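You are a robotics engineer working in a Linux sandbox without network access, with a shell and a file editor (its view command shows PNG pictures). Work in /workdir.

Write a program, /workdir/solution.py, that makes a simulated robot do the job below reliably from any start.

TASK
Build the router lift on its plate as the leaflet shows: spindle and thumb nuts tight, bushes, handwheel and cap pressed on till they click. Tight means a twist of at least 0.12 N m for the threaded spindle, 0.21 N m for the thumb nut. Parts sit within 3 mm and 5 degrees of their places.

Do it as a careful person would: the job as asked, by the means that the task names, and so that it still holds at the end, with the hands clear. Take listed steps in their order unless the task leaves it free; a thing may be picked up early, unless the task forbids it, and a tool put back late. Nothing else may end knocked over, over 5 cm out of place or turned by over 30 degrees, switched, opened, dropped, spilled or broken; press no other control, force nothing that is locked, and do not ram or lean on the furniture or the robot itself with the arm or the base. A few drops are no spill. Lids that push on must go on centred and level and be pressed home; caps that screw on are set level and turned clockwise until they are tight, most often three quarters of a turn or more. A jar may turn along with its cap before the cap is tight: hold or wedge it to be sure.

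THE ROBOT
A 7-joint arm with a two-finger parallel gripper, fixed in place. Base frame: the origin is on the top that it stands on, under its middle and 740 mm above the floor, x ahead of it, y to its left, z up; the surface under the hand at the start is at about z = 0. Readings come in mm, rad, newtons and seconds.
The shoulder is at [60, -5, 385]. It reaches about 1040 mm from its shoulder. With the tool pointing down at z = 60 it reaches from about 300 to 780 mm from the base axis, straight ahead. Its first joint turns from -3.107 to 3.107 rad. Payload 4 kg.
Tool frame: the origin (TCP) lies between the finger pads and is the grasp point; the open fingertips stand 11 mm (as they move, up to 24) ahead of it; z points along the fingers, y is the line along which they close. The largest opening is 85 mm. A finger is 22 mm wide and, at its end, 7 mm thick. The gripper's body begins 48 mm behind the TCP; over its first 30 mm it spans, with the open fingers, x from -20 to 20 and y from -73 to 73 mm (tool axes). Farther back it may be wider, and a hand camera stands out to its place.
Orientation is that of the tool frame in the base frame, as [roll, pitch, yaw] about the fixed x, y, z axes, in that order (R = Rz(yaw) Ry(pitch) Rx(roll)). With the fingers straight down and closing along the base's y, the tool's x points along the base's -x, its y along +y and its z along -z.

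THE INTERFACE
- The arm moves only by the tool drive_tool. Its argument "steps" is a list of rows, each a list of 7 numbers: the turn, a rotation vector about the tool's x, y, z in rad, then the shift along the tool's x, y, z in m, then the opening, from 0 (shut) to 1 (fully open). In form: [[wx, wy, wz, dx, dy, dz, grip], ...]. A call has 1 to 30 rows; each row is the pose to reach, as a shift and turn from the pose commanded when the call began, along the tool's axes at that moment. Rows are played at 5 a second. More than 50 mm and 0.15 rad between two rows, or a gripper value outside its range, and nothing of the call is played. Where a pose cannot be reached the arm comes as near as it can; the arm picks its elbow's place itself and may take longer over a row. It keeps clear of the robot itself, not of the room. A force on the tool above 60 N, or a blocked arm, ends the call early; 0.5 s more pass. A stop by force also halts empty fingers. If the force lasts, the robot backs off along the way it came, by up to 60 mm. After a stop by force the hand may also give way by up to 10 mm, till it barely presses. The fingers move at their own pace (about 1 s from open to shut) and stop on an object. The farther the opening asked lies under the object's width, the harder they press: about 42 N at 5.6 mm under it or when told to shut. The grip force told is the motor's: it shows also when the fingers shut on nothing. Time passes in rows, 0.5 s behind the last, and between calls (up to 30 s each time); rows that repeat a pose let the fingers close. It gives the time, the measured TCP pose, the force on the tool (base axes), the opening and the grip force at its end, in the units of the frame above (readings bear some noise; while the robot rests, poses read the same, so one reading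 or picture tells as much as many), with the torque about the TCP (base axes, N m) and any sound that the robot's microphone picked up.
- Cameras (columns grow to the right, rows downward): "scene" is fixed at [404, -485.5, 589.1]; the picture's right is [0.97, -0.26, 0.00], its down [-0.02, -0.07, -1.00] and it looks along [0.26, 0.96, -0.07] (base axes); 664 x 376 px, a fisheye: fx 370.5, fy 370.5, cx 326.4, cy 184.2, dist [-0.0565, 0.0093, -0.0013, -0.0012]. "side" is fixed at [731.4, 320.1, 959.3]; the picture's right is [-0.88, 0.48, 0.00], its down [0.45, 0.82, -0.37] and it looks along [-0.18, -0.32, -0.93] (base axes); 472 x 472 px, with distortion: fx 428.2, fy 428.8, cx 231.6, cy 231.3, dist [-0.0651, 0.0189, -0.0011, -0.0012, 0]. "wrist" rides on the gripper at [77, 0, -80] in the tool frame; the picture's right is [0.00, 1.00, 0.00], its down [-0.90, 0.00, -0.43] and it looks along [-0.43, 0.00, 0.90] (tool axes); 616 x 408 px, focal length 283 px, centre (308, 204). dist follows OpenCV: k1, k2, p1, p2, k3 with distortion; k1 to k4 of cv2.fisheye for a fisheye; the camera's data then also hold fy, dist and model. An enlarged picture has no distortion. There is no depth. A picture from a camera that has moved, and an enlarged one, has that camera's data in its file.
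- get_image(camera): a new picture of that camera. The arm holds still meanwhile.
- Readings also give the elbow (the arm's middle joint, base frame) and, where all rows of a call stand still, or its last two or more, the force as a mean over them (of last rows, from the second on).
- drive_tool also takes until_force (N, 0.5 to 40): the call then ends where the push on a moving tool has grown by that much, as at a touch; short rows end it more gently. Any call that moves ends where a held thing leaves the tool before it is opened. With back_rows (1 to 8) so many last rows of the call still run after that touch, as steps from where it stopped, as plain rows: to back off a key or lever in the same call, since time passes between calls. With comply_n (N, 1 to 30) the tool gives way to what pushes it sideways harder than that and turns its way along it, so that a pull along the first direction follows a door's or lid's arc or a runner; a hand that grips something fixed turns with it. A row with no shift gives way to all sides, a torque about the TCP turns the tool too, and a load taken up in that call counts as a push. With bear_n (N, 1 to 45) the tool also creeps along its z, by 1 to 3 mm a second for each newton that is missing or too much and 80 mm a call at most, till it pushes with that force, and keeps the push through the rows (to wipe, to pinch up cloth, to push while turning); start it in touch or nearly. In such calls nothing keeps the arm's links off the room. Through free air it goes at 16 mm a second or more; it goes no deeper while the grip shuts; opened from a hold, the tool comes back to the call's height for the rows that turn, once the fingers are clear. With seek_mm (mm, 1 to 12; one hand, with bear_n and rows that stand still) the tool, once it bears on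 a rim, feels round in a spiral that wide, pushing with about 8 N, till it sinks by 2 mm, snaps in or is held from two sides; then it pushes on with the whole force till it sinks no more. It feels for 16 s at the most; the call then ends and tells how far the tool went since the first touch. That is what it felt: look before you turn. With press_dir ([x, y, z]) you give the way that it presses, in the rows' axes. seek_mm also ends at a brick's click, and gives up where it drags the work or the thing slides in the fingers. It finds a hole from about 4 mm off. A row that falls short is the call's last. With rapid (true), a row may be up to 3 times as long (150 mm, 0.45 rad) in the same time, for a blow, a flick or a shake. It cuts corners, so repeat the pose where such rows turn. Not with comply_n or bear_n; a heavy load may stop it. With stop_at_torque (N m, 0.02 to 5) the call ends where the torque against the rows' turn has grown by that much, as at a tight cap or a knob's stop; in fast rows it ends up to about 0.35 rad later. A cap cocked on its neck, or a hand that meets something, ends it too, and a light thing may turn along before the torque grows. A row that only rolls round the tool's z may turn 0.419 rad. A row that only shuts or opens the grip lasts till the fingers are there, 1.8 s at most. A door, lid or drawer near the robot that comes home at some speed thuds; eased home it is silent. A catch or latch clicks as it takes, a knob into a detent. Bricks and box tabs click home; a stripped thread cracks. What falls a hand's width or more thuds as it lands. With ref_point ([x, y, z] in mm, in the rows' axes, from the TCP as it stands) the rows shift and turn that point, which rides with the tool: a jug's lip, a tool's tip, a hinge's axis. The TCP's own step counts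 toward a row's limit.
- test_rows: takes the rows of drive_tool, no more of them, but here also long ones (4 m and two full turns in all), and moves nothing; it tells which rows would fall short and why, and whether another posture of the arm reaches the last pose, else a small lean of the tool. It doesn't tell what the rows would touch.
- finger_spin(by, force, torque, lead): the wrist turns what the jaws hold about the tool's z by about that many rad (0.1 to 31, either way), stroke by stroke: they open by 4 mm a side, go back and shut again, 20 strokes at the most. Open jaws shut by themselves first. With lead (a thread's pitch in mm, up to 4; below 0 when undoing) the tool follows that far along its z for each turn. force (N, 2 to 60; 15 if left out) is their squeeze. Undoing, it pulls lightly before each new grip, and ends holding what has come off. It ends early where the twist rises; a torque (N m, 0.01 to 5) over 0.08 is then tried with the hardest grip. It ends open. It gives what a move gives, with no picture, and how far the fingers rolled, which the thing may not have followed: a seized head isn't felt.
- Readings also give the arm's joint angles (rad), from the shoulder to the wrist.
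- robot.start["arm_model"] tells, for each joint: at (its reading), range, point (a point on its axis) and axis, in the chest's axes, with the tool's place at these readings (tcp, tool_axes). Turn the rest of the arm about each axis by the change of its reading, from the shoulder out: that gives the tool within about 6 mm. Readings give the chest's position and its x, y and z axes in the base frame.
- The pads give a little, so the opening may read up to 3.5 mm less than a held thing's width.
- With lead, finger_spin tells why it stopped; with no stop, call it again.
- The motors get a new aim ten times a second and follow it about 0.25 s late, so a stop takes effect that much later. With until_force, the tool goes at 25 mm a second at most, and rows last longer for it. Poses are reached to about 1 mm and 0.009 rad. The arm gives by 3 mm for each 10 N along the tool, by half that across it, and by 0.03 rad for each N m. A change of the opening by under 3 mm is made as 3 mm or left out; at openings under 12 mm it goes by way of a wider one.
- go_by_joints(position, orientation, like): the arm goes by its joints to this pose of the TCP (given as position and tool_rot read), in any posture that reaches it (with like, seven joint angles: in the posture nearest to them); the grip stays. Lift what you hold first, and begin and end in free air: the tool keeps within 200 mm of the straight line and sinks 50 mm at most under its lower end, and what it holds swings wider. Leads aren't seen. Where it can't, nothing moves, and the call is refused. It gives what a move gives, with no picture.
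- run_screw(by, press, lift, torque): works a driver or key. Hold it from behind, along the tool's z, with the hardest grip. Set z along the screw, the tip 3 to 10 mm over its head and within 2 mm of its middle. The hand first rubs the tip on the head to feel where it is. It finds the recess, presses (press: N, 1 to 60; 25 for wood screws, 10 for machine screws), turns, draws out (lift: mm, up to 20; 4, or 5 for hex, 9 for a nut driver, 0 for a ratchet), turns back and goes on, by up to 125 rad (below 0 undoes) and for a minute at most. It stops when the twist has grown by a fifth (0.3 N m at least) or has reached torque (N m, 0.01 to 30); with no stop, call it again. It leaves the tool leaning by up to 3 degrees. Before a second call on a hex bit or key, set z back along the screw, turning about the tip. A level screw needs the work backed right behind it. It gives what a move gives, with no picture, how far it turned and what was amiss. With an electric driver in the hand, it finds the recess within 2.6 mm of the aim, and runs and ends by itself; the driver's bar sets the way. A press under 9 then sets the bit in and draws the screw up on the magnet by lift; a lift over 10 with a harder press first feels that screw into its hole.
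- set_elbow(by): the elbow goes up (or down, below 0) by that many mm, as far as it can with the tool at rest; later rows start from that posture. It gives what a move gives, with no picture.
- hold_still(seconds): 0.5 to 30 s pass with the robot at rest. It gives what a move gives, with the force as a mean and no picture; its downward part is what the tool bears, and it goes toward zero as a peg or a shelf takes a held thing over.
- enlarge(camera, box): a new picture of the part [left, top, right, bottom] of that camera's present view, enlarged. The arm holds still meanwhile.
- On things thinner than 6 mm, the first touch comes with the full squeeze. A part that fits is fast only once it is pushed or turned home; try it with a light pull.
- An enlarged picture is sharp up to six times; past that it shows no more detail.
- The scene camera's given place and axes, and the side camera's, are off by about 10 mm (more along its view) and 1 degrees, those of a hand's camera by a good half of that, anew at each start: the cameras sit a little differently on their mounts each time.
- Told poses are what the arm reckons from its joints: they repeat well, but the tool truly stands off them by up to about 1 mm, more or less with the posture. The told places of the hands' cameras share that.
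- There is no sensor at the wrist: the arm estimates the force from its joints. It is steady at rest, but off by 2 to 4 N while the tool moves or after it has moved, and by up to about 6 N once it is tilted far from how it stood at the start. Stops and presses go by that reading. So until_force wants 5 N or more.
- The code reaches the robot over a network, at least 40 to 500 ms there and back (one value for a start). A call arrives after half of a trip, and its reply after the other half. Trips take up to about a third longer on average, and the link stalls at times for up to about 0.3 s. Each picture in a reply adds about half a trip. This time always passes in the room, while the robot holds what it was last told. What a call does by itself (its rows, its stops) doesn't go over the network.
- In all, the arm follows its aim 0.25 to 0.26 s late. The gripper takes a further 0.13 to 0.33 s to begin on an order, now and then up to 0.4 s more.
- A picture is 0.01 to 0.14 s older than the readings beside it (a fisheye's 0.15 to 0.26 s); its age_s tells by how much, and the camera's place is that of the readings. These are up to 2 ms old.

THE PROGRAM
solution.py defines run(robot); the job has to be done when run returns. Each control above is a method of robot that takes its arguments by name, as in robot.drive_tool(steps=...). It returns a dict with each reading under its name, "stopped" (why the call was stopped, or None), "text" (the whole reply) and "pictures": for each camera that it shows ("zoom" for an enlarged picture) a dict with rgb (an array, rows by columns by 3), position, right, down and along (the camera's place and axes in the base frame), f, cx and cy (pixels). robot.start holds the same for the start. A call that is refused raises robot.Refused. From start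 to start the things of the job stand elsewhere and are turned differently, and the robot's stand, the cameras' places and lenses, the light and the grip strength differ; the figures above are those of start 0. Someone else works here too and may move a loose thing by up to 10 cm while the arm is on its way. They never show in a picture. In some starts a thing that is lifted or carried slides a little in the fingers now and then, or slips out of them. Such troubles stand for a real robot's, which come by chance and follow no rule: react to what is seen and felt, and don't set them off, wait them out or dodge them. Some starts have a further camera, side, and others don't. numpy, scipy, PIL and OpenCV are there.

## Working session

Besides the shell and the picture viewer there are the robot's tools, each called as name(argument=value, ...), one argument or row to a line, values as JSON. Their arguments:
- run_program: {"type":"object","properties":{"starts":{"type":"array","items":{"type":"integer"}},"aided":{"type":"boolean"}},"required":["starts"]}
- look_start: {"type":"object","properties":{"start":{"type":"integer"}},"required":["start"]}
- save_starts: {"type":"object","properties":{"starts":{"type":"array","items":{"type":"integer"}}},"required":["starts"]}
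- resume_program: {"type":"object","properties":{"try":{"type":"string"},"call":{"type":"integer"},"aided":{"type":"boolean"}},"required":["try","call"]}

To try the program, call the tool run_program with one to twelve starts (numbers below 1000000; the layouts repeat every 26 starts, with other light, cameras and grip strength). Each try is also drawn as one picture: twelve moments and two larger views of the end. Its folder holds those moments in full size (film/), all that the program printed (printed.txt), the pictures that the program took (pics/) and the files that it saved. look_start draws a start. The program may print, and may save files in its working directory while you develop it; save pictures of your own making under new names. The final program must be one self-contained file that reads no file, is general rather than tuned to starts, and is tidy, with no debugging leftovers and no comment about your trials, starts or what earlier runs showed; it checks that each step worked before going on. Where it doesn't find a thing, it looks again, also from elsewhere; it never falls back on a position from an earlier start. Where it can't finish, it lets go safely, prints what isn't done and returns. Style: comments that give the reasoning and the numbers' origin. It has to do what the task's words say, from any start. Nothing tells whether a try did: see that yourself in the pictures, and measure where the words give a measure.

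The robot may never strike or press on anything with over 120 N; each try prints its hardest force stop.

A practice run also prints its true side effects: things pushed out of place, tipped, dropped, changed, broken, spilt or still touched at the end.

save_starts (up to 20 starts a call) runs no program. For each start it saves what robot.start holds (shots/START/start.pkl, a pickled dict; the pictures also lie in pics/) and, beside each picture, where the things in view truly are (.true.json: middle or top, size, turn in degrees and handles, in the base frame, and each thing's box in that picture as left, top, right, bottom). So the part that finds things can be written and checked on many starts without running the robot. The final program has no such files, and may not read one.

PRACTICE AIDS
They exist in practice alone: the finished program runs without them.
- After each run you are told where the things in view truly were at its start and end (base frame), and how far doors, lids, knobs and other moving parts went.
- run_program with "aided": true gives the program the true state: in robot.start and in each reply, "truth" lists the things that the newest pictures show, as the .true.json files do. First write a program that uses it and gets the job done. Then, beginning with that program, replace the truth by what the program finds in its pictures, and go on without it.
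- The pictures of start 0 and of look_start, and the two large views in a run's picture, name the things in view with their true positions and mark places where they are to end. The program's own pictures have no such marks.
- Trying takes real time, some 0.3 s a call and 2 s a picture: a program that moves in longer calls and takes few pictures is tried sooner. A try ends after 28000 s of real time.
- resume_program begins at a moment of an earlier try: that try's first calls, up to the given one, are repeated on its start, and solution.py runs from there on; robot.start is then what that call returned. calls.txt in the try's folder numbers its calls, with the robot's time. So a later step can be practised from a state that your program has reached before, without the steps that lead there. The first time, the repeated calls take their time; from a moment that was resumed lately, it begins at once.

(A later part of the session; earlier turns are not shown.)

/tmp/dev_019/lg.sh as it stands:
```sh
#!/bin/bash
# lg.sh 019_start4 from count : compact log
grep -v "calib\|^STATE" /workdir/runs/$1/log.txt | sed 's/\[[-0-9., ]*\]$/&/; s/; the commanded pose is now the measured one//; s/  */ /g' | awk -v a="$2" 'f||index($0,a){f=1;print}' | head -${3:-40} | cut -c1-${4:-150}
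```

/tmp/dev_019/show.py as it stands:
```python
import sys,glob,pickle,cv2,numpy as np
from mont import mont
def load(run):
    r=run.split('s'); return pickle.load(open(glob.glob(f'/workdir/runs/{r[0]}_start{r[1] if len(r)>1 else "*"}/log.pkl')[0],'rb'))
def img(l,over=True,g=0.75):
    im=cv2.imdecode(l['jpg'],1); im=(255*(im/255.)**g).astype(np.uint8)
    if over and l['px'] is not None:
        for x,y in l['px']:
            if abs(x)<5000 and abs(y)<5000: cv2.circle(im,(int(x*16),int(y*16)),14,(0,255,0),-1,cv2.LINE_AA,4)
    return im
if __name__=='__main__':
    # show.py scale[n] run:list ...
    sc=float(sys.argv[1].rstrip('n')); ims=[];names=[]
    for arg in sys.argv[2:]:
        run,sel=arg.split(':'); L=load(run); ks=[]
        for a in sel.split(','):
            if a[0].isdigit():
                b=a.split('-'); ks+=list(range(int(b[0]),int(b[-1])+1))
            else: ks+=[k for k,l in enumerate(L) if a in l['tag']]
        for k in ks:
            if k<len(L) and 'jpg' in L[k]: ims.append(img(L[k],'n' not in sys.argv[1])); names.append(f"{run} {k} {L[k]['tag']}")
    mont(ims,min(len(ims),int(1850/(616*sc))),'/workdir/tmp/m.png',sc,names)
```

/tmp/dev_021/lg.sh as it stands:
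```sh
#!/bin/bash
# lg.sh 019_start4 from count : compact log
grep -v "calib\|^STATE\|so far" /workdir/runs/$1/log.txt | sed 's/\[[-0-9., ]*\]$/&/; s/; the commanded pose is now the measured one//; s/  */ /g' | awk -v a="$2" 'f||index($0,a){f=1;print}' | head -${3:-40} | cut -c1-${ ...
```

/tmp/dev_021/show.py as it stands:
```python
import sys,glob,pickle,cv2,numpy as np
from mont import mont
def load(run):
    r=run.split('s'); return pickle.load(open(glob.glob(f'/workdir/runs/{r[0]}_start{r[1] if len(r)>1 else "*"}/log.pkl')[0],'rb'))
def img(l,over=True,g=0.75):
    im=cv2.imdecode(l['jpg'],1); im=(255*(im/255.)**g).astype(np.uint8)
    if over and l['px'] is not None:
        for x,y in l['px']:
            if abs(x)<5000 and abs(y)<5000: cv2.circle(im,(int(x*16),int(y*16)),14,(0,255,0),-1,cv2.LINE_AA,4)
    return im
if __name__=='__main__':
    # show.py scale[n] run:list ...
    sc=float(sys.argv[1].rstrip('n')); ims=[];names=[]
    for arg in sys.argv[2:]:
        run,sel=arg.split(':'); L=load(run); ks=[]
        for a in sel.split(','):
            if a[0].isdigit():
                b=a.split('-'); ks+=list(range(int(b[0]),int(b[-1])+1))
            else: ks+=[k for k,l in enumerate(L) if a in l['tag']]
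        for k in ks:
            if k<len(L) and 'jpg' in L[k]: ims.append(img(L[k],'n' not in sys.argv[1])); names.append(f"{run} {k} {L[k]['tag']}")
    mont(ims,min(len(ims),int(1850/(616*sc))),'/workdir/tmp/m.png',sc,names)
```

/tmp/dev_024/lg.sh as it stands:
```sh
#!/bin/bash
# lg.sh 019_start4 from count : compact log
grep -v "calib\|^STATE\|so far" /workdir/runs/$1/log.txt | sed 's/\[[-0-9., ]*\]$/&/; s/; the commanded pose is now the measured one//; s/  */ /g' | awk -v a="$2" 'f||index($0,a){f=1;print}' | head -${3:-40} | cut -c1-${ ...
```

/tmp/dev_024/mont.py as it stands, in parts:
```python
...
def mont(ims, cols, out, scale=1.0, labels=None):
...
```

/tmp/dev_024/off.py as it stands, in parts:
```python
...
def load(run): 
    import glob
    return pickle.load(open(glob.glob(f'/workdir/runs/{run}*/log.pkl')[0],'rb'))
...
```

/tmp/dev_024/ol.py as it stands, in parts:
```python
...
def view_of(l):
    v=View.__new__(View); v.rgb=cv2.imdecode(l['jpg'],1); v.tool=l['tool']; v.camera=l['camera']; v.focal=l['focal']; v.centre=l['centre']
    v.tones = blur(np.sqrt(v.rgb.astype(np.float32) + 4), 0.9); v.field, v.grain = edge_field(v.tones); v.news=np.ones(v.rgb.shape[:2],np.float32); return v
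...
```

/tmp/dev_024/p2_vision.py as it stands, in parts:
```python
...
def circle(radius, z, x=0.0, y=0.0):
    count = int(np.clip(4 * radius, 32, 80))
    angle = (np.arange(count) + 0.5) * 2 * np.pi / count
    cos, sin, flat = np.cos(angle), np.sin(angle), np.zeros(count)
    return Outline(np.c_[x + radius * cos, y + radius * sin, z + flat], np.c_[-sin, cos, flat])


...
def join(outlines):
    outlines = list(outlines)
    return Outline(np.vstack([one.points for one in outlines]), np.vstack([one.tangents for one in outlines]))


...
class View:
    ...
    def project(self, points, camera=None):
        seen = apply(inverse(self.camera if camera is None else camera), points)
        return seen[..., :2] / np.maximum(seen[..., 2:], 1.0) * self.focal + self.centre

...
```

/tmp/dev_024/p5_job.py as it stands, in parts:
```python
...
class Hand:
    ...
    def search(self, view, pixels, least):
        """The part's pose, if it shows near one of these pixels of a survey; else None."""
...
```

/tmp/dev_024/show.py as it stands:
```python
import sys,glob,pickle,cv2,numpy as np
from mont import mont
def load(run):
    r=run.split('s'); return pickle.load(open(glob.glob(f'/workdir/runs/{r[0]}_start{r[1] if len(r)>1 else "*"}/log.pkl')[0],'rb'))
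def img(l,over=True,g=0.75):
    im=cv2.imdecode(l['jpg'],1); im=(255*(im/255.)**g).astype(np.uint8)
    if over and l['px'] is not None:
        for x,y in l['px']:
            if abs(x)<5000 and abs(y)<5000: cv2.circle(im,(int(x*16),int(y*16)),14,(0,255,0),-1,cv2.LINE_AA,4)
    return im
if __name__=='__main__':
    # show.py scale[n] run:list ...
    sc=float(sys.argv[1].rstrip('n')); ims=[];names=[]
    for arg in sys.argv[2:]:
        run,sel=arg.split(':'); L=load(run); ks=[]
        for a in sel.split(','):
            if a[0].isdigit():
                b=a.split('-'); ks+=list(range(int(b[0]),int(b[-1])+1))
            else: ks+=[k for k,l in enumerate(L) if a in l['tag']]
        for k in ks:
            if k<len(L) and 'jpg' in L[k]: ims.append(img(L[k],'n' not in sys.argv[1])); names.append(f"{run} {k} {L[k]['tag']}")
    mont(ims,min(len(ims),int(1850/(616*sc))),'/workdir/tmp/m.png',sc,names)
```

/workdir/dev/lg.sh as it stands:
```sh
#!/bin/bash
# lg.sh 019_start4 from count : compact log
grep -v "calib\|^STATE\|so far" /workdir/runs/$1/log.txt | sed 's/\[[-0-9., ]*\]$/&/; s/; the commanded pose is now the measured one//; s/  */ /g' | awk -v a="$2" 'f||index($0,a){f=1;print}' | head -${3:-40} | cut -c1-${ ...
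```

```bash
cd /workdir/dev; ./lg.sh 024_start27 "STEP 8 " 75 125 | grep -v "grasps\|leaflet\|] c[0-9]* above\|strokes\|fingers rolled" | grep -i "step\|spindle\|spun\|bridge\|TROU\|entry\|down\|stud" | head -32; ./lg.sh 024_start27 "STEP 18 " 36 125 | grep -v "grasps\|leaflet\|] c[0-9]* above\|strokes\|fingers rolled"; python3 show.py 0.5 024s27:278,279,282,284
```

```text
STEP 8 threaded spindle call 345 t 745.5 real 1019 
[139] c353 sight threaded spindle 0.948 [ 0.129 -0.953 0.001]
[142] c357 sight threaded spindle 0.922 [-0.092 0.007 0.233]
[144] c363 held threaded spindle [0.702 0.612 0.612] [-0.095 -0.189 -0.06 ] [-0.001 0.009 -0. ] 11.6
[146] c366 entry False 53.341 [-0.131 0.981] [-1.3 0.1 -0.1]
[147] c367 down False 32.441 [-1.7 0. 2.4]
[148] c368 spun None 145.6 16.93
[149] c369 spun the twist at the wrist rose to the torque asked for 141.7 8.308
[150] c374 seated threaded spindle 0.74 [0.47 0.007 0.85 ]
STEP 9 pillar tube call 374 t 924.4 real 1430 
[158] c390 sight stud 0.859 [0.373 0.485 0.005]
[159] c392 entry False 132.938 [0.222 0.158] [-1.1 0.7 0.8]
[160] c394 down False 11.635 [-1.7 -0.3 5.5]
STEP 10 pillar tube call 398 t 972.7 real 1503 
[169] c414 sight stud 0.844 [-0.269 0.204 -0.015]
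[170] c416 entry False 132.551 [-0.15 0.176] [-0.8 0. 0.6]
[171] c418 down False 11.252 [-2.9 1.3 4.6]
STEP 11 bridge call 422 t 1020.9 real 1562 
[174] c429 sight stud 1.0 [ 0.1 -0.085 0.04 ]
[175] c431 sight stud 0.953 [ 0.141 -0.618 0.038]
[176] c431 studs [0.162 0.335 0.039] -0.003
[181] c455 sight bridge 0.986 [-0.328 0.116 0.244]
[184] c457 sight bridge 0.78 [-0.022 -0.035 -0.053]
[186] c463 held bridge [0.719 0.623 0.615] [ 1.005 -0.297 -1.227] [-0.004 -0. -0. ] 32.0
[187] c465 entry False 132.515 [ 0.362 -0.032] [-1.3 -0.5 -2.4]
[188] c466 down False 119.518 [-2.4 -1. 4.1]
[189] c470 seated bridge 0.811 [ 0.275 -0.862 0.498]
STEP 12 brass collar call 470 t 1121.8 real 1692 
[197] c486 sight threaded spindle 0.772 [0.483 0.434 0.039]
[198] c488 entry False 157.986 [0.528 0.003] [-0.6 -0.5 -0.5]
[199] c489 down False 120.086 [-2.7 -0.3 5.6]
STEP 13 pillar washer call 493 t 1162.2 real 1765 carry
STEP 18 handwheel call 906 t 2695.7 real 4983 carry
[370] c914 sight handwheel 0.94 [-0.495 0.202 0.26 ]
[372] c914 plan 49.375 14.0 -1.693 -0.0 14.0
[373] c916 sight handwheel 0.86 [0.072 0.012 0.424]
[374] c919 gripped 55.6 39.9 -0.0 14.0 -1.693
TROUBLE forced carry drop at [154. -83. 236.]
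[375] c926 sight handwheel 0.034 [-6.476 -2.019 -0. ]
[376] c931 search 7 [113.172 112.495 104.247]
[378] c935 beside 1.387 [ 156.225 -101.073 19.439] 0.867
[380] c935 plan 7.367 14.0 2.947 -0.156 32.256
[381] c940 sight handwheel 0.76 [-0.017 0.062 0.028]
[382] c943 gripped 55.9 39.9 -0.156 32.256 -3.336
[383] c948 held handwheel [0.891 0.782 0.782] [ 0.996 -0.165 -1.681] [-0.001 0.003 -0. ] 55.9
[384] c949 sight threaded spindle 0.109 [-2.421 -1.897 -0.01 ]
[385] c951 entry False 157.464 [-0.228 -0.404] [-0.9 0.9 -0.3]
[386] c952 down False 149.609 [-0.7 1.5 8.5]
 <956 drive_tool> heard: snap [0.208, 0.611, 0.269, 1.651, -0.197, 0.911, 0.92] [542.7, 18.9, 224.6]
[387] c956 press 1.701 [-1.3 0.7 2.3] True
[388] c959 seated handwheel 0.876 [-0.159 0.297 1.5 ]
STEP 19 hub cap call 959 t 2835.2 real 5162 
[390] c967 sight hub cap 1.0 [-0.172 0.086 0.057]
[392] c967 plan 49.375 14.0 -1.55 -0.0 7.45
[393] c969 sight hub cap 0.839 [0.132 0.731 0.177]
[394] c972 gripped 26.0 40.7 -0.0 7.45 -1.55
[395] c975 held hub cap [0.813 0.874 0.874] [ 0.944 -0.221 -2.764] [ 0. -0.006 -0. ] 26.0
[396] c976 sight handwheel 0.745 [-0.009 0.259 0.717]
[397] c978 entry True 179.992 [0.689 0.298] [-0.3 -0.3 1.5]
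 <982 drive_tool> heard: snap [0.129, 0.585, 0.147, 1.644, -0.106, 0.92, 0.848] [542.2, 19.2, 235.5]
[398] c982 press 0.372 [-6.2 0.8 26.6] True
[399] c985 seated hub cap 1.0 [-0.349 -0.312 2.138]
```

View /workdir/tmp/m.png

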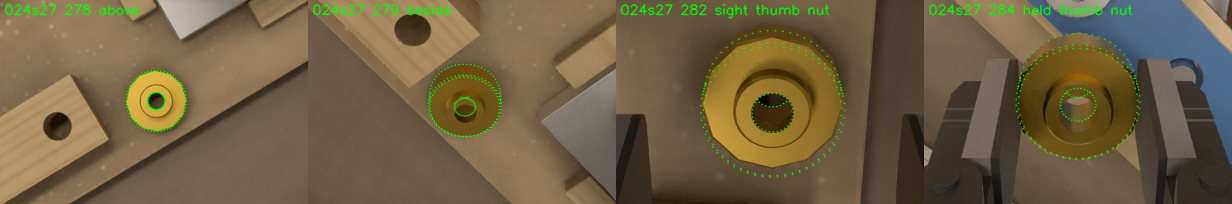

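```bash
cd /workdir/dev; cat > s2.py <<'EOF'
import sys,re,glob
for f in sorted(glob.glob(f'/workdir/runs/{sys.argv[1]}_start*/log.txt')):
    d={};k=None;sp={};pr={}
    for l in open(f):
        if l.startswith('STEP'): k=int(l.split()[1])
        m=re.search(r'seated [a-z ]+ ([\d.]+) \[(.*)\]',l)
        if m: d.setdefault(k,float(m[2].split()[2]))
        m=re.search(r'\] c\d+ spun .* ([\d.]+) ([\d.]+)$',l)
        if m: sp.setdefault(k,[0,0]); sp[k]=[float(m[1]),sp[k][1]+float(m[2])]
        m=re.search(r' press ([-\d.]+)',l)
        if m: pr.setdefault(k,float(m[1]))
    print(f.split('/')[3][9:],' '.join(f'{d[k]:4.1f}' if k in d else '  - ' for k in range(20)),'|',' '.join(f'{v[0]:.1f}/{v[1]:.0f}' for v in sp.values()),'|',' '.join(f'{v:.1f}' for v in pr.values()))
EOF
python3 s2.py 024; python3 s2.py 021;  python3 s2.py 019; grep -h "^STATE" /workdir/runs/024_start*/log.txt | python3 -c "
import sys,ast,numpy as np
for l in sys.stdin:
    p,m=map(np.array,ast.literal_eval(l[6:l.index(' call')])); print(p[:3,3].round(1),m[:3,3].round(1))"
```

```text
26  0.7  0.3  0.9  0.1  0.4  0.3 -0.2 -0.3   -    -    -    -    -    -    -    -    -    -    -    -  |  | 0.3 0.3
27  1.2  0.5  0.7  0.4  0.4  0.2  0.3 -0.2  0.8  0.7  0.3  0.5  0.7  1.9  1.1  1.2  0.6   -   1.5  2.1 | 141.7/25 180.2/38 185.6/80 | 0.3 0.6 1.7 0.4
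28  0.6  0.7  0.8  0.6  0.3  0.5 -0.3  0.3  0.8  0.7  0.1  0.2  0.5  0.9  0.8  1.5  0.2  0.3  1.3  2.1 | 141.6/23 178.8/38 178.1/37 | 1.0 1.1 2.2 1.1
29  0.4  0.3  0.2  0.2 -0.1  0.1  0.4 -0.5  0.2 -0.6  0.4 -0.2 -0.3  0.2  0.6  0.8  0.2 -0.4  1.0  1.5 | 141.4/23 180.5/38 175.6/36 | 1.7 1.3 3.1 1.3
30  0.8  0.5  0.6  0.4  0.4  0.2 -0.0   -  -0.8 -0.1  1.0  0.3 -0.1  1.1  0.5  1.1  0.2 -0.1  1.7  1.5 | 142.8/25 180.1/38 179.1/38 | 0.7 2.0 0.5
31  0.6   -    -    -    -    -    -    -    -    -    -    -    -    -    -    -    -    -    -    -  |  | 
32  0.7  0.3  0.2  0.4  0.7 -0.0  0.2  0.7  1.0  0.6  0.6 -0.1  0.4  0.8  1.4  1.2  0.5  0.1  1.2   -  | 141.5/25 175.9/38 179.4/38 | 0.7 0.8 1.8
34  1.4  0.1  1.0  0.5  0.5  0.2 -0.1  0.1   -    -    -    -    -    -    -    -    -    -    -    -  |  | 1.1 0.9
35  0.8  0.3  0.4  0.3  0.5  0.0  0.2  0.1  0.5  0.8  1.1   -    -    -    -    -    -    -    -    -  | 140.8/25 | 0.4 0.3
36  0.8  0.3  0.6  0.2  0.6 -0.1 -0.4  0.5  0.3 -0.2  0.4  0.3  0.5  0.9  0.2  1.0  0.2  0.1  1.3  1.7 | 142.3/23 180.2/38 179.1/38 | 0.6 0.7 2.2
26   -    -    -    -    -    -    -    -    -    -    -    -    -    -    -    -    -    -    -    -  |  | 
27  1.3  0.6  1.0  0.3  0.3  0.5  0.5 -0.3  0.4  0.7 -0.1  0.3  0.8  1.7  0.7  1.6  0.7  0.1  1.4  2.4 | 142.7/25 175.4/37 182.0/38 | 0.1 0.5 1.7
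28  0.2  0.5  0.3 -0.1  0.6  0.1 -0.0  0.2  0.9 -0.1  0.6  0.2  0.6  1.0  1.0  1.3  0.5  0.7  1.4  2.2 | 141.6/25 178.4/38 178.9/37 | 1.0 1.0 2.3 1.0
29  0.6 -0.2 -0.1  0.1 -0.1 -0.0 -0.1  0.1 -0.1  0.4  0.2 -0.0  0.4  1.3  0.7  0.9  0.6   -   1.0  1.7 | 141.2/23 180.2/38 | 1.4 1.2 2.4
30  0.5  0.2  0.4  0.3  0.6  0.1 -0.5  0.6  1.3  1.6 -0.4  0.4  0.5  1.0  1.2   -  -0.2  1.9  1.7  2.2 | 142.7/25 180.6/38 178.9/38 | 0.8 0.7 2.1
31  0.2  0.1  0.4  0.0  0.6  0.1 -0.3 -0.1  0.9  0.5  0.5  0.1   -   0.6  0.6 -7.1   -   0.2  1.4  1.7 | 141.7/23 175.3/38 | 0.5 0.8 1.7 0.7
32  0.7  0.7  0.4  0.1  0.8  0.2 -0.2 -0.2  0.2   -    -    -    -    -    -    -    -    -    -    -  | 141.0/23 | 0.8 0.9
34  0.6  0.1  0.8  0.7  0.4  0.2  0.3  0.3   -    -    -    -    -    -    -    -    -    -    -    -  |  | 0.7 0.6
35  0.7 -0.2  1.0  0.7  1.0  0.2  0.3  0.4  0.7  0.5  0.6  0.2  0.2  0.1  0.3  1.0 -0.2  0.2  1.5  1.8 | 142.0/25 179.4/37 178.5/38 | -0.0 0.2 1.4
36  0.4  0.4   -    -    -    -    -    -    -    -    -    -    -    -    -    -    -    -    -    -  |  | 
0  0.8  0.4  0.3  0.7  0.9  0.3  2.3 -0.2  0.8  1.4 -0.3  0.1  0.7  1.1  0.5  1.0 -0.1 -0.1  1.4  1.7 | 141.3/24 179.0/38 178.5/38 | 0.2 0.5 1.5
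1  0.5  0.1  0.3  0.6  0.4  0.2  0.4  0.0  0.4  0.2 -0.3  0.3  0.4  0.9  0.5  0.9  0.7 -0.1  1.6  1.7 | 140.8/25 179.2/37 179.8/38 | 0.3 0.4 1.6
11  0.1  0.6 -0.2  1.0  0.6  0.1  0.0 -0.2 -0.0  0.6 -0.0  0.0  0.1  0.8  0.7  0.5  0.7 -0.2  1.5  1.5 | 139.6/23 178.1/38 175.7/38 | -0.2 -0.0 1.0 -0.3
2  1.1  0.1  0.6  0.6  1.0  0.4 -0.6  0.5  0.5  0.1  1.3  0.2  0.4  0.6  0.6  1.1  0.3  0.0  1.3  1.8 | 140.1/25 175.3/38 174.8/37 | -0.0 0.5 1.4 0.2
30  0.6  0.9  0.8  0.7  0.6  0.2  0.5  0.6  0.6 -0.0  0.6  0.4   -    -    -    -    -    -    -    -  | 142.1/25 | 1.0 1.1
4   -    -    -    -    -    -    -    -    -    -    -    -    -    -    -    -    -    -    -    -  |  | 
5   -    -    -    -    -    -    -    -    -    -    -    -    -    -    -    -    -    -    -    -  |  | 
6  0.9  0.1 -0.1  0.3  0.4  0.5  0.8  2.5  0.5  1.2  0.7  0.1  0.3   -    -    -    -    -    -    -  | 142.0/25 | 0.4 0.5
8  1.4  1.1  1.0  0.7  0.6  0.0  2.0  1.7  1.3  1.5  0.8  0.4  0.7  1.0  1.0  0.8  0.2 -0.1  1.6  1.9 | 141.7/23 178.4/38 177.7/38 | 0.8 0.6 1.9
9  1.5   -    -    -    -    -    -    -    -    -    -    -    -    -    -    -    -    -    -    -  |  | 
[469.8 -52.9  18.8] [ 75.1   1.9 -71.2]
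[540.9  18.3  18.8] [ 79.5  -1.3 -96.1]
[506.2  53.3  18.3] [ 82.4  -0.7 -87.4]
[506.8 -88.5  18.1] [ 86.5  -1.5 -88.9]
[540.9  17.   18.8] [ 78.7   1.8 -83.8]
[542.1 -52.5  18.4] [ 84.   -2.9 -87.5]
[541.1  18.2  18.6] [ 75.1  -1.6 -87.6]
[541.4 -53.   18.9] [ 74.9   2.  -81.8]
[540.7  17.9  19.1] [ 73.    5.8 -82.2]
[540.6 -52.6  18.7] [ 73.   -3.7 -85.5]
```

```bash
cd /workdir/dev; ./lg.sh 024_start27 "[399]" 16 125 | grep -v "grasps\|leaflet"; cat > s3.py <<'EOF'
import sys,re,glob,numpy as np
R={}
for f in sorted(glob.glob('/workdir/runs/02[14]_start*/log.txt')+glob.glob('/workdir/runs/019_start*/log.txt')):
    k=None;seen=set();foot=None;t=None
    for l in open(f):
        if l.startswith('STEP'): k=int(l.split()[1]); foot=None
        m=re.search(r'c\d+ (entry|down) (\w+) ([\d.]+)',l)
        if m and k not in seen: foot=float(m[3]); t=m[2]=='True'
        if k is not None and k not in seen and foot and re.search(r'c\d+ (seated|press|spun|seek)',l): seen.add(k); R.setdefault(k,[]).append((foot,t))
for k,v in R.items():
    a=np.array(v); print(k,len(a),'foot',np.percentile(a[:,0],(0,10,50,90,100)).round(1),'touched',int(a[:,1].sum()))
EOF
python3 s3.py
```

```text
[399] c985 seated hub cap 1.0 [-0.349 -0.312 2.138]
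[400] c987 seated hub cap 1.0 [-0.31 -0.213 2.095]
[401] c989 seated hub cap 1.0 [-0.396 -0.25 2.075]
[402] c991 sight hub cap 0.627 [-0.406 -0.349 0.124]
[403] c996 search 3 [51.012 48.155 47.439]
[404] c1000 above [2. 0.816 1.082 1.989 1.989 2. 1.183 1.989 0.595]
[405] c1000 beside 2.0 [ -0.151 0.014 185.918] 0.006
[407] c1000 plan 49.375 14.0 -2.322 0.002 7.472
[408] c1003 sight hub cap 0.874 [ 1.018 0.856 -0.245]
[409] c1006 gripped 26.0 40.7 0.002 7.472 -2.322
 <1008 drive_tool> heard: pop, pop [0.075, 0.517, 0.11, 1.691, -0.079, 0.922, 0.864] [526.2, 3.7, 254.4]
[410] c1009 held hub cap [0.548 0.793 0.793] [ 0.033 -0.221 0.114] [-0.001 0.108 0. ] 26.0
[411] c1010 sight handwheel 0.124 [-0.557 -4.448 -0.004]
[412] c1012 entry True 188.607 [-1.581 -3.033] [-0.3 0.4 -1.8]
 <1013 drive_tool> the tool went since the first touch: [2.9, 3.3, -8.8] [0.195, 0.661, 0.171, 1.531, -0.019, 1.058, 0.735] [
0 27 foot [17.8 18.1 18.3 19.9 21.5] touched 4
1 25 foot [ 9.9 10.1 10.3 10.8 11. ] touched 0
2 24 foot [ 9.9 10.2 10.4 11.3 25.9] touched 1
3 24 foot [ 59.8  59.9  60.6  61.  122.1] touched 1
4 24 foot [ 59.8  60.1  60.4  61.  118.6] touched 1
5 24 foot [38.2 38.2 38.4 38.9 39.9] touched 0
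6 24 foot [41.7 41.9 43.2 59.6 60.3] touched 4
7 23 foot [41.9 42.1 42.8 59.  59.9] touched 4
8 22 foot [30.1 30.5 31.4 32.4 61.2] touched 2
9 20 foot [ 9.6 10.  10.2 10.7 11.7] touched 0
10 20 foot [ 8.1  9.4 10.  10.5 11.3] touched 0
11 19 foot [117.9 117.9 118.2 118.6 119.6] touched 0
12 17 foot [118.1 118.1 118.4 119.3 120.2] touched 0
13 17 foot [130.3 130.9 131.7 132.3 132.7] touched 0
14 17 foot [130.7 130.9 131.6 133.7 134.9] touched 2
15 16 foot [134.7 136.7 136.9 138.  138.8] touched 1
16 16 foot [138.  138.1 138.6 139.5 140. ] touched 3
17 16 foot [136.5 137.3 138.4 139.  140.3] touched 9
18 17 foot [147.1 147.3 147.5 148.5 149.6] touched 0
19 16 foot [176.9 177.2 178.2 179.4 182.9] touched 10
```

```bash
cd /workdir/dev; ./lg.sh 024_start30 "STEP 7 " 22 125 | grep -v "leaflet\|] c[0-9]* above"; ./lg.sh 024_start31 "STEP 1 " 75 125 | grep -v "leaflet\|] c[0-9]* above\|grasps"
```

```text
STEP 7 bush call 218 t 398.7 real 576 carry
[98] c225 sight bush 1.0 [ 0.038 -0.008 -0.053]
[99] c225 grasps 18 18 14.852
[100] c225 plan 14.617 14.0 -2.453 0.45 9.998
[101] c227 sight bush 0.921 [ 0.06 -0.027 0.179]
[102] c230 gripped 24.8 39.0 0.45 9.998 -2.453
 <232 drive_tool> heard: thud [-0.091, 1.005, 0.098, 0.916, -0.26, 0.794, 0.38] [840.6, -67.2, 224.4]
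TROUBLE forced carry drop at [-271. -153. 205.]
[103] c237 sight bush 0.224 [-1.25 -0.244 -0.005]
[104] c242 search 3 [30.829 29.334 25.353]
[106] c246 beside 1.564 [-331.016 -160.617 11.052] 1.437
TROUBLE it lies out of reach
[107] c254 search 2 [31.265 29.562 23.854]
[109] c258 beside 1.623 [-331.236 -160.845 10.381] 1.438
TROUBLE it lies out of reach
[111] c263 beside 1.563 [-331.115 -160.621 11.099] 1.438
TROUBLE it lies out of reach
STEP 1 guide rod call 47 t 88.4 real 74 carry
[22] c54 sight guide rod 1.0 [-0.227 0.289 0.009]
[24] c54 plan 23.875 14.0 -2.178 -0.0 22.0
[25] c56 sight guide rod 0.833 [ 0.068 -0.016 0.298]
[26] c59 gripped 11.6 36.6 -0.0 22.0 -2.178
 <62 drive_tool> heard: thud [-0.288, 0.731, -0.168, 1.541, 0.147, 0.885, 0.07] [569.2, -95.1, 190.3]
TROUBLE forced carry drop at [-49. 11. 171.]
[27] c68 sight guide rod 0.375 [-0.623 1.083 -0.006]
[28] c73 search 5 [37.221 35.7 33.233]
[30] c77 beside 1.176 [-46.244 127.771 -19.906] 1.563
[32] c81 beside 0.475 [188.412 37.764 80.815] 0.142
[34] c85 beside 0.864 [208.843 69.387 -2.382] 1.571
[36] c85 plan 9.875 14.0 -2.705 0.002 11.865
[37] c89 sight guide rod 0.575 [-0.089 0.131 0.103]
[38] c92 gripped 11.6 36.7 0.002 11.865 -2.705
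[39] c105 search 5 [70.769 68.296 68.072]
[41] c109 beside 0.854 [ -1.94 -216.055 4.949] 1.569
[43] c113 beside 0.454 [194.148 39.954 52.091] 0.63
[45] c117 beside 1.02 [ -6.203 -216.103 4.494] 1.571
[47] c117 plan 16.125 14.0 -3.138 0.95 11.248
[48] c122 sight guide rod 0.327 [0.949 1.002 2.806]
[49] c125 gripped 11.6 36.8 0.95 11.248 -3.138
 <127 drive_tool> out of reach, approached as far as the arm can: row 25 (row 25: joint 6 at its end (1 is at the shoulder); 
TROUBLE the arm stopped: out of reach
[51] c139 beside 0.871 [ -1.599 -211.194 -4.627] 1.554
[52] c144 search 5 [73.134 72.934 72.6 ]
[54] c148 beside 1.079 [ -3.206 -215.351 4.466] 1.572
[56] c152 beside 0.488 [196.476 42.662 47.438] 0.656
[58] c156 beside 0.785 [ -29.833 -171.942 16.555] 1.568
[60] c156 plan 16.125 14.0 3.141 0.95 11.354
[61] c161 sight guide rod 0.35 [-0.198 1.414 1.311]
[62] c164 gripped 11.6 37.0 0.95 11.354 -3.142
 <166 drive_tool> out of reach, approached as far as the arm can: row 24 (row 24: joint 6 at its end (1 is at the shoulder); 
TROUBLE the arm stopped: out of reach
[64] c178 beside 0.849 [ -0.898 -211.232 -3.908] 1.588
[65] c183 search 6 [74.412 72.65 72.611]
[67] c187 beside 0.922 [ -2.481 -215.31 4.22 ] 1.567
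[69] c191 beside 0.621 [183.56 28.09 -5.045] 1.569
[71] c195 beside 0.872 [208.577 69.284 -1.973] 1.572
[73] c195 plan 16.125 14.0 3.139 0.95 11.632
[74] c200 sight guide rod 0.616 [-0.23 -0.279 0.625]
[75] c203 gripped 11.6 37.0 0.95 11.632 -3.144
 <205 drive_tool> out of reach, approached as far as the arm can: row 24 (row 24: joint 6 at its end (1 is at the shoulder); 
TROUBLE the arm stopped: out of reach
[76] c218 search 6 [68.957 67.353 66.566]
[78] c222 beside 0.727 [ -2.142 -215.726 5.693] 1.568
[80] c226 beside 0.564 [182.437 69.508 -2.084] 1.569
[82] c230 beside 0.998 [ -3.306 -215.01 5.092] 1.541
[84] c230 plan 16.125 14.0 -3.141 0.95 14.524
[85] c235 sight guide rod 0.17 [-0.024 0.115 1.598]
TROUBLE it is no longer where it was seen
```

```bash
cd /workdir/dev; ./lg.sh 024_start35 "STEP 11 " 50 125 | grep -v "leaflet\|] c[0-9]* above"; ./lg.sh 024_start34 "STEP 8 " 60 125 | grep -v "leaflet\|] c[0-9]* above\|grasps"
```

```text
STEP 11 bridge call 363 t 868.7 real 1400 carry
[160] c370 sight stud 1.0 [-0.431 0.264 0.019]
[161] c372 sight stud 1.0 [-0.298 0.527 0.02 ]
[162] c372 studs [-0.023 -0.537 0.02 ] 0.001
[163] c374 sight guide rod 0.938 [1.849 2.247 0.008]
[164] c381 sight guide rod 1.0 [0.211 0.11 0.007]
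[165] c383 sight guide rod 1.0 [ 0.067 -0.663 0.012]
[166] c385 sight bridge 1.0 [0.459 0.116 0.173]
[167] c385 grasps 4 2 3.871
[168] c385 plan 3.871 7 -3.141 -0.0 8.0
[169] c387 sight bridge 0.942 [-0.047 -0.03 0.038]
[170] c390 gripped 32.0 40.8 -0.0 8.0 -3.142
TROUBLE forced carry drop at [ 0. -113. 206.]
[171] c397 sight bridge 0.095 [-3.394 4.357 0.08 ]
[172] c402 search 7 [167.429 166.719 164.628]
[174] c406 beside 1.959 [ -2.852 -136.089 13.157] 0.001
[175] c406 grasps 4 0 -10.375
[176] c410 drag True -0.114 30 -2.353 0.0 [-0.8 0.2 0.1]
[177] c411 dragged [30.294 -0.4 0.086] [-0.7 0.6 -1.3]
[178] c418 search 7 [171.679 171.357 167.67 ]
[180] c422 beside 1.899 [ -3.227 -136.695 13.826] 0.013
[181] c422 grasps 4 0 -8.625
[182] c426 drag True 0.186 30 -2.353 0.0 [0.5 1.3 2.2]
[183] c427 dragged [30.4 -0.062 0.186] [-0.8 2. 0.6]
[184] c431 sight bridge 0.084 [ 6.445 -2.323 0.022]
[185] c436 search 7 [170.706 168.399 168.344]
[187] c440 beside 1.922 [ -3.392 -136.564 13.647] 0.008
[188] c440 grasps 4 0 -9.375
[189] c444 drag True -0.014 30 -2.353 0.0 [ 1. -0.4 -0.7]
[190] c445 dragged [29.876 -0.153 -0.014] [-1.6 -0.7 -1.4]
[191] c449 sight bridge 0.078 [ 6.651 -1.536 0.013]
[192] c454 search 7 [168.511 165.65 161.04 ]
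[194] c458 beside 1.889 [ -3.545 -136.868 13.906] 0.009
[195] c458 grasps 4 0 -9.375
[196] c462 drag True -0.014 30 -2.353 0.0 [-0.3 2.1 -0.7]
[197] c463 dragged [30.653 -0.16 -0.014] [ 0. 1.1 -1.2]
[198] c470 search 7 [169.263 167.785 164.151]
[200] c474 beside 1.892 [ -3.789 -137.056 13.371] 0.008
[201] c474 grasps 4 0 -9.375
[202] c478 drag True 0.086 30 -2.353 0.0 [-0.8 0.6 -0.2]
[203] c479 dragged [30.348 -0.119 -0.114] [1. 0.8 1.3]
[204] c483 sight bridge 0.084 [ 6.927 -1.034 0.042]
[205] c488 search 7 [171.335 170.305 168.727]
STEP 8 threaded spindle call 329 t 645.2 real 921 carry
[140] c337 sight threaded spindle 0.969 [-0.137 2.053 -0. ]
[142] c337 plan 49.375 14.0 -1.797 -0.0 67.0
[143] c339 sight threaded spindle 0.764 [-0.008 0.034 0.559]
[144] c342 gripped 11.3 50.9 -0.0 67.0 -1.797
 <344 drive_tool> heard: thud [-0.251, 0.265, -0.428, 1.951, 0.124, 0.951, 0.426] [410.2, 37.5, 300.6]
TROUBLE forced carry drop at [157. 30. 282.]
[145] c349 sight threaded spindle 0.219 [ 0.001 0.959 -0.005]
[146] c356 search 4 [46.266 45.64 44.651]
[148] c360 beside 0.667 [122.877 38.216 22.336] 1.662
[150] c364 beside 0.787 [122.905 37.602 24.083] 1.695
[152] c368 beside 0.527 [258.983 29.876 28.261] 1.607
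[154] c371 drag False -6.255 15 1.186 0.3 [ 2.3 -1.8 3.8]
[155] c372 dragged [-13.518 -5.412 -7.555] [ 0.5 -2.4 1.1]
[156] c379 search 6 [53.026 52.758 51.75 ]
[158] c383 beside 0.772 [126.148 41.478 23.241] 1.709
[160] c387 beside 0.506 [97.278 41.477 11.355] 1.729
[162] c393 beside 0.562 [259.335 29.623 28.712] 1.537
[164] c393 plan 3.125 7.0 -3.114 0.476 20.281
[165] c396 sight threaded spindle 0.311 [-0.25 0.273 0.641]
[166] c399 gripped 11.3 50.2 0.476 20.281 -3.114
[168] c411 beside 0.713 [ -1.07 -212.268 1.552] 1.553
[169] c416 search 7 [37.559 33.668 32.238]
[171] c420 beside 0.667 [ -0.949 -212.13 1.356] 1.553
[173] c424 beside 0.527 [259.353 29.394 30.552] 1.52
[175] c424 plan 20.859 14.0 3.137 0.002 11.211
[176] c430 sight threaded spindle 0.309 [-0.538 2.23 -0.263]
[177] c433 gripped 11.3 50.4 0.002 11.211 -3.147
 <435 drive_tool> stopped in row 4: the held thing left the tool [0.147, 0.997, 0.024, 0.941, -0.019, 1.201, -0.927] [702.5, 
TROUBLE the arm stopped: stopped in row 4: the held thing left the tool
[178] c440 sight threaded spindle 0.219 [ 0.217 0.789 -0.001]
[179] c445 search 5 [43.622 39.887 37.982]
[181] c449 beside 0.715 [ -27.563 -213.108 2.401] 1.551
[183] c453 beside 0.566 [259.316 29.874 28.703] 1.574
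[185] c453 plan 19.625 14.0 -3.14 0.002 11.126
[186] c459 sight threaded spindle 0.275 [0.093 2.038 0.366]
[187] c462 gripped 11.5 50.9 0.002 11.126 -3.14
[188] c475 search 7 [42.973 42.749 39.853]
[190] c479 beside 0.692 [ -2.625 -217.473 2.255] 1.591
[192] c483 beside 0.534 [259.754 29.816 27.887] 1.568
```

```bash
cd /workdir/dev; ./lg.sh 024_start34 "[192]" 70 125 | grep -v "leaflet\|] c[0-9]* above\|grasps" | head -42; python3 show.py 0.6 024s34:167,168,170,171,176,180,181,189,190
```

```text
[192] c483 beside 0.534 [259.754 29.816 27.887] 1.568
[194] c483 plan 17.875 14.0 -3.135 0.95 12.485
[195] c489 sight threaded spindle 0.137 [0.025 0.062 0.708]
TROUBLE it is no longer where it was seen
[197] c497 beside 0.715 [ -2.507 -217.365 1.435] 1.589
[198] c502 search 5 [45.132 43.764 43.125]
[200] c506 beside 0.776 [ -2.571 -217.396 1.001] 1.588
[202] c510 beside 0.51 [262.02 29.931 28.514] 1.565
[204] c510 plan 22.125 14.0 -3.137 0.634 12.161
[205] c516 sight threaded spindle 0.279 [ 0.209 -2.881 1.161]
[206] c519 gripped 11.3 50.7 0.634 12.161 -3.137
[208] c529 beside 0.693 [ -1.332 -213.088 1.31 ] 1.589
[209] c536 search 5 [38.494 37.965 35.872]
[211] c540 beside 0.704 [ -1.303 -213.275 1.39 ] 1.589
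[213] c544 beside 0.539 [259.111 29.757 29.011] 1.591
[215] c544 plan 14.375 14.0 3.132 0.95 12.281
[216] c550 sight threaded spindle 0.319 [ 0.416 -2.425 0.958]
[217] c553 gripped 11.3 51.5 0.95 12.281 -3.151
[218] c557 held threaded spindle [0.575 0.61 0.61 ] [-0.475 0.006 6.788] [-0.005 -0.015 -0. ] 11.3
[219] c558 sight carriage 0.914 [-0.481 0.055 -0.122]
[220] c560 entry False 52.481 [-0.156 -0.805] [ 0. -3.7 -0.6]
[221] c561 down False 30.781 [-0.3 -1.4 0.3]
[222] c568 search 3 [22.643 20.558 14.714]
[224] c574 beside 0.51 [259.107 29.292 30.274] 1.519
[225] c576 sight threaded spindle 0.198 [ 0.216 0.834 -0.006]
[226] c581 search 7 [82.062 81.291 81.218]
[228] c585 beside 0.423 [ 1.734 -100.989 99.192] 1.746
[230] c589 beside 0.475 [257.913 71.604 4.984] 1.631
[232] c593 beside 0.338 [ -5.578 -102.029 92.002] 1.562
[233] c598 search 7 [81.31 79.973 79.588]
[235] c602 beside 0.475 [ -32.064 -102.15 106.923] 1.925
[237] c606 beside 0.401 [ -72.622 -104.236 108.568] 1.313
[239] c610 beside 0.443 [262.651 71.499 6.003] 1.64
[240] c615 search 7 [79.99 79.312 78.163]
[242] c619 beside 0.389 [ 36.6 -99.865 101.907] 1.45
[244] c623 beside 0.423 [ 69.474 -101.149 184.168] 1.598
[246] c629 beside 0.476 [245.131 70.437 9.556] 1.563
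FAILED 8 threaded spindle it is nowhere to be seen
[247] c631 end
```

View /workdir/tmp/m.png

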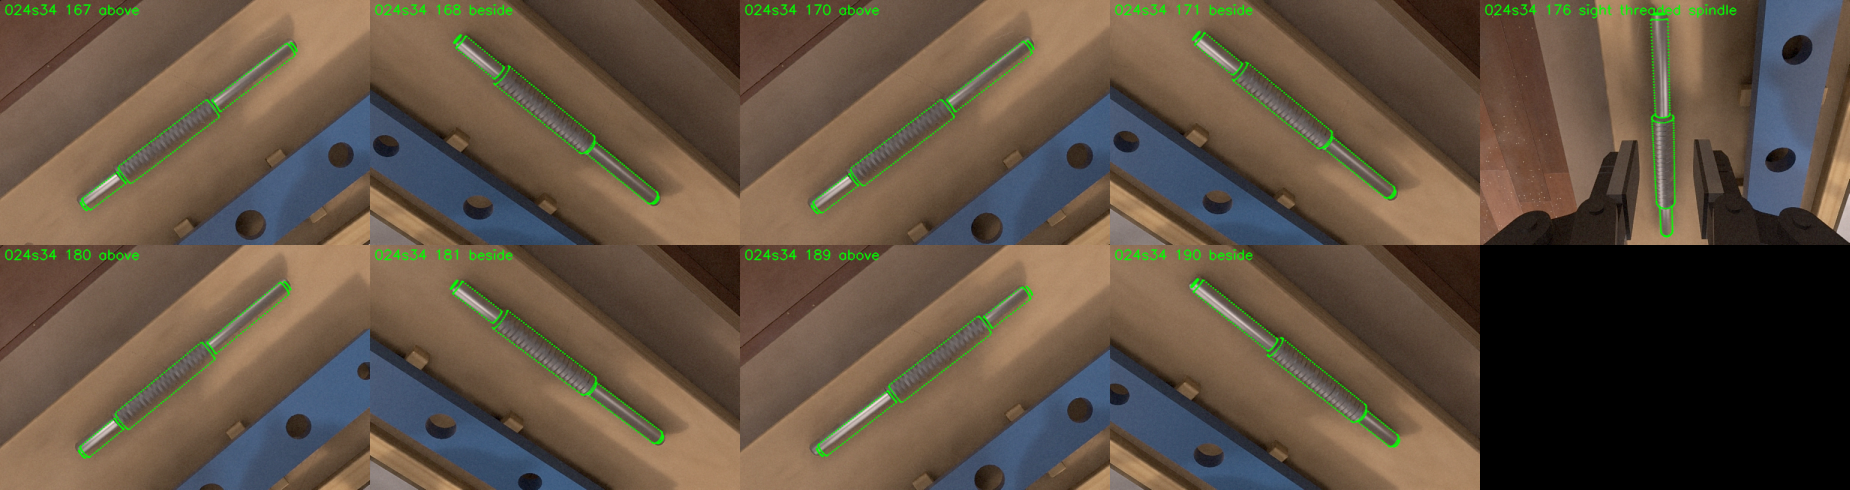

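```bash
cd /workdir/dev; ./lg.sh 024_start32 "STEP 19 " 40 125 | grep -v "] c[0-9]* above\|grasps" | head -32; python3 - <<'EOF'
exec(open('ol.py').read())
L=load('024s32'); ks=[k for k,l in enumerate(L) if l['tag']=='search'][-4:]; print(ks)
ims=[]
for k in ks:
    v=view_of(L[k]); p=v.project(np.array([526,-3,42.])).astype(int); im=img(L[k],False); c=im[max(0,p[1]-130):p[1]+130,max(0,p[0]-150):p[0]+150].copy(); c=cv2.resize(c,(450,390)); cv2.circle(c,(225,195),25,(0,255,0),1); ims.append(c)
mont(ims,4,'/workdir/tmp/m.png')
EOF
```

```text
STEP 19 hub cap call 686 t 1789.8 real 3470 carry
[298] c692 leaflet
[299] c694 sight hub cap 1.0 [-1.149 -0.833 0.072]
[301] c694 plan 49.375 14.0 -1.546 -0.0 7.45
[302] c696 sight hub cap 0.839 [0.113 0.068 0.459]
[303] c699 gripped 26.0 36.7 -0.0 7.45 -1.546
 <702 drive_tool> heard: thud [-0.07, 0.536, -0.096, 1.689, 0.058, 0.92, 0.737] [523.0, 0.4, 247.3]
TROUBLE forced carry drop at [ -1. 25. 229.]
[304] c707 sight hub cap 0.059 [-2.247 4.327 0. ]
[305] c712 search 4 [14.063 13.936 12.708]
[306] c714 sight hub cap 0.059 [-2.874 4.552 0.001]
[307] c719 search 7 [50.988 50.831 50.758]
[309] c723 beside 0.721 [ -3.482 -49.728 182.337] 0.339
[311] c727 beside 1.008 [-103.951 0.272 157.107] 0.106
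[313] c731 beside 0.699 [104.38 -0.014 141.84 ] 0.304
[314] c736 search 7 [50.374 50.146 49.783]
[316] c740 beside 0.628 [-105.986 -0.725 146.629] 0.462
[318] c744 beside 0.589 [-45.789 -56.946 171.555] 0.459
[320] c748 beside 0.615 [-51.227 -14.673 48.666] 1.605
[321] c753 search 7 [48.128 47.978 46.758]
[323] c757 beside 0.867 [108.015 -1.139 149.469] 0.295
[325] c761 beside 0.529 [ 44.564 -51.525 179.799] 0.565
[327] c765 beside 0.66 [-118.663 24.581 16.291] 1.171
FAILED 19 hub cap it is nowhere to be seen
[328] c767 end
[305, 307, 314, 321]
```

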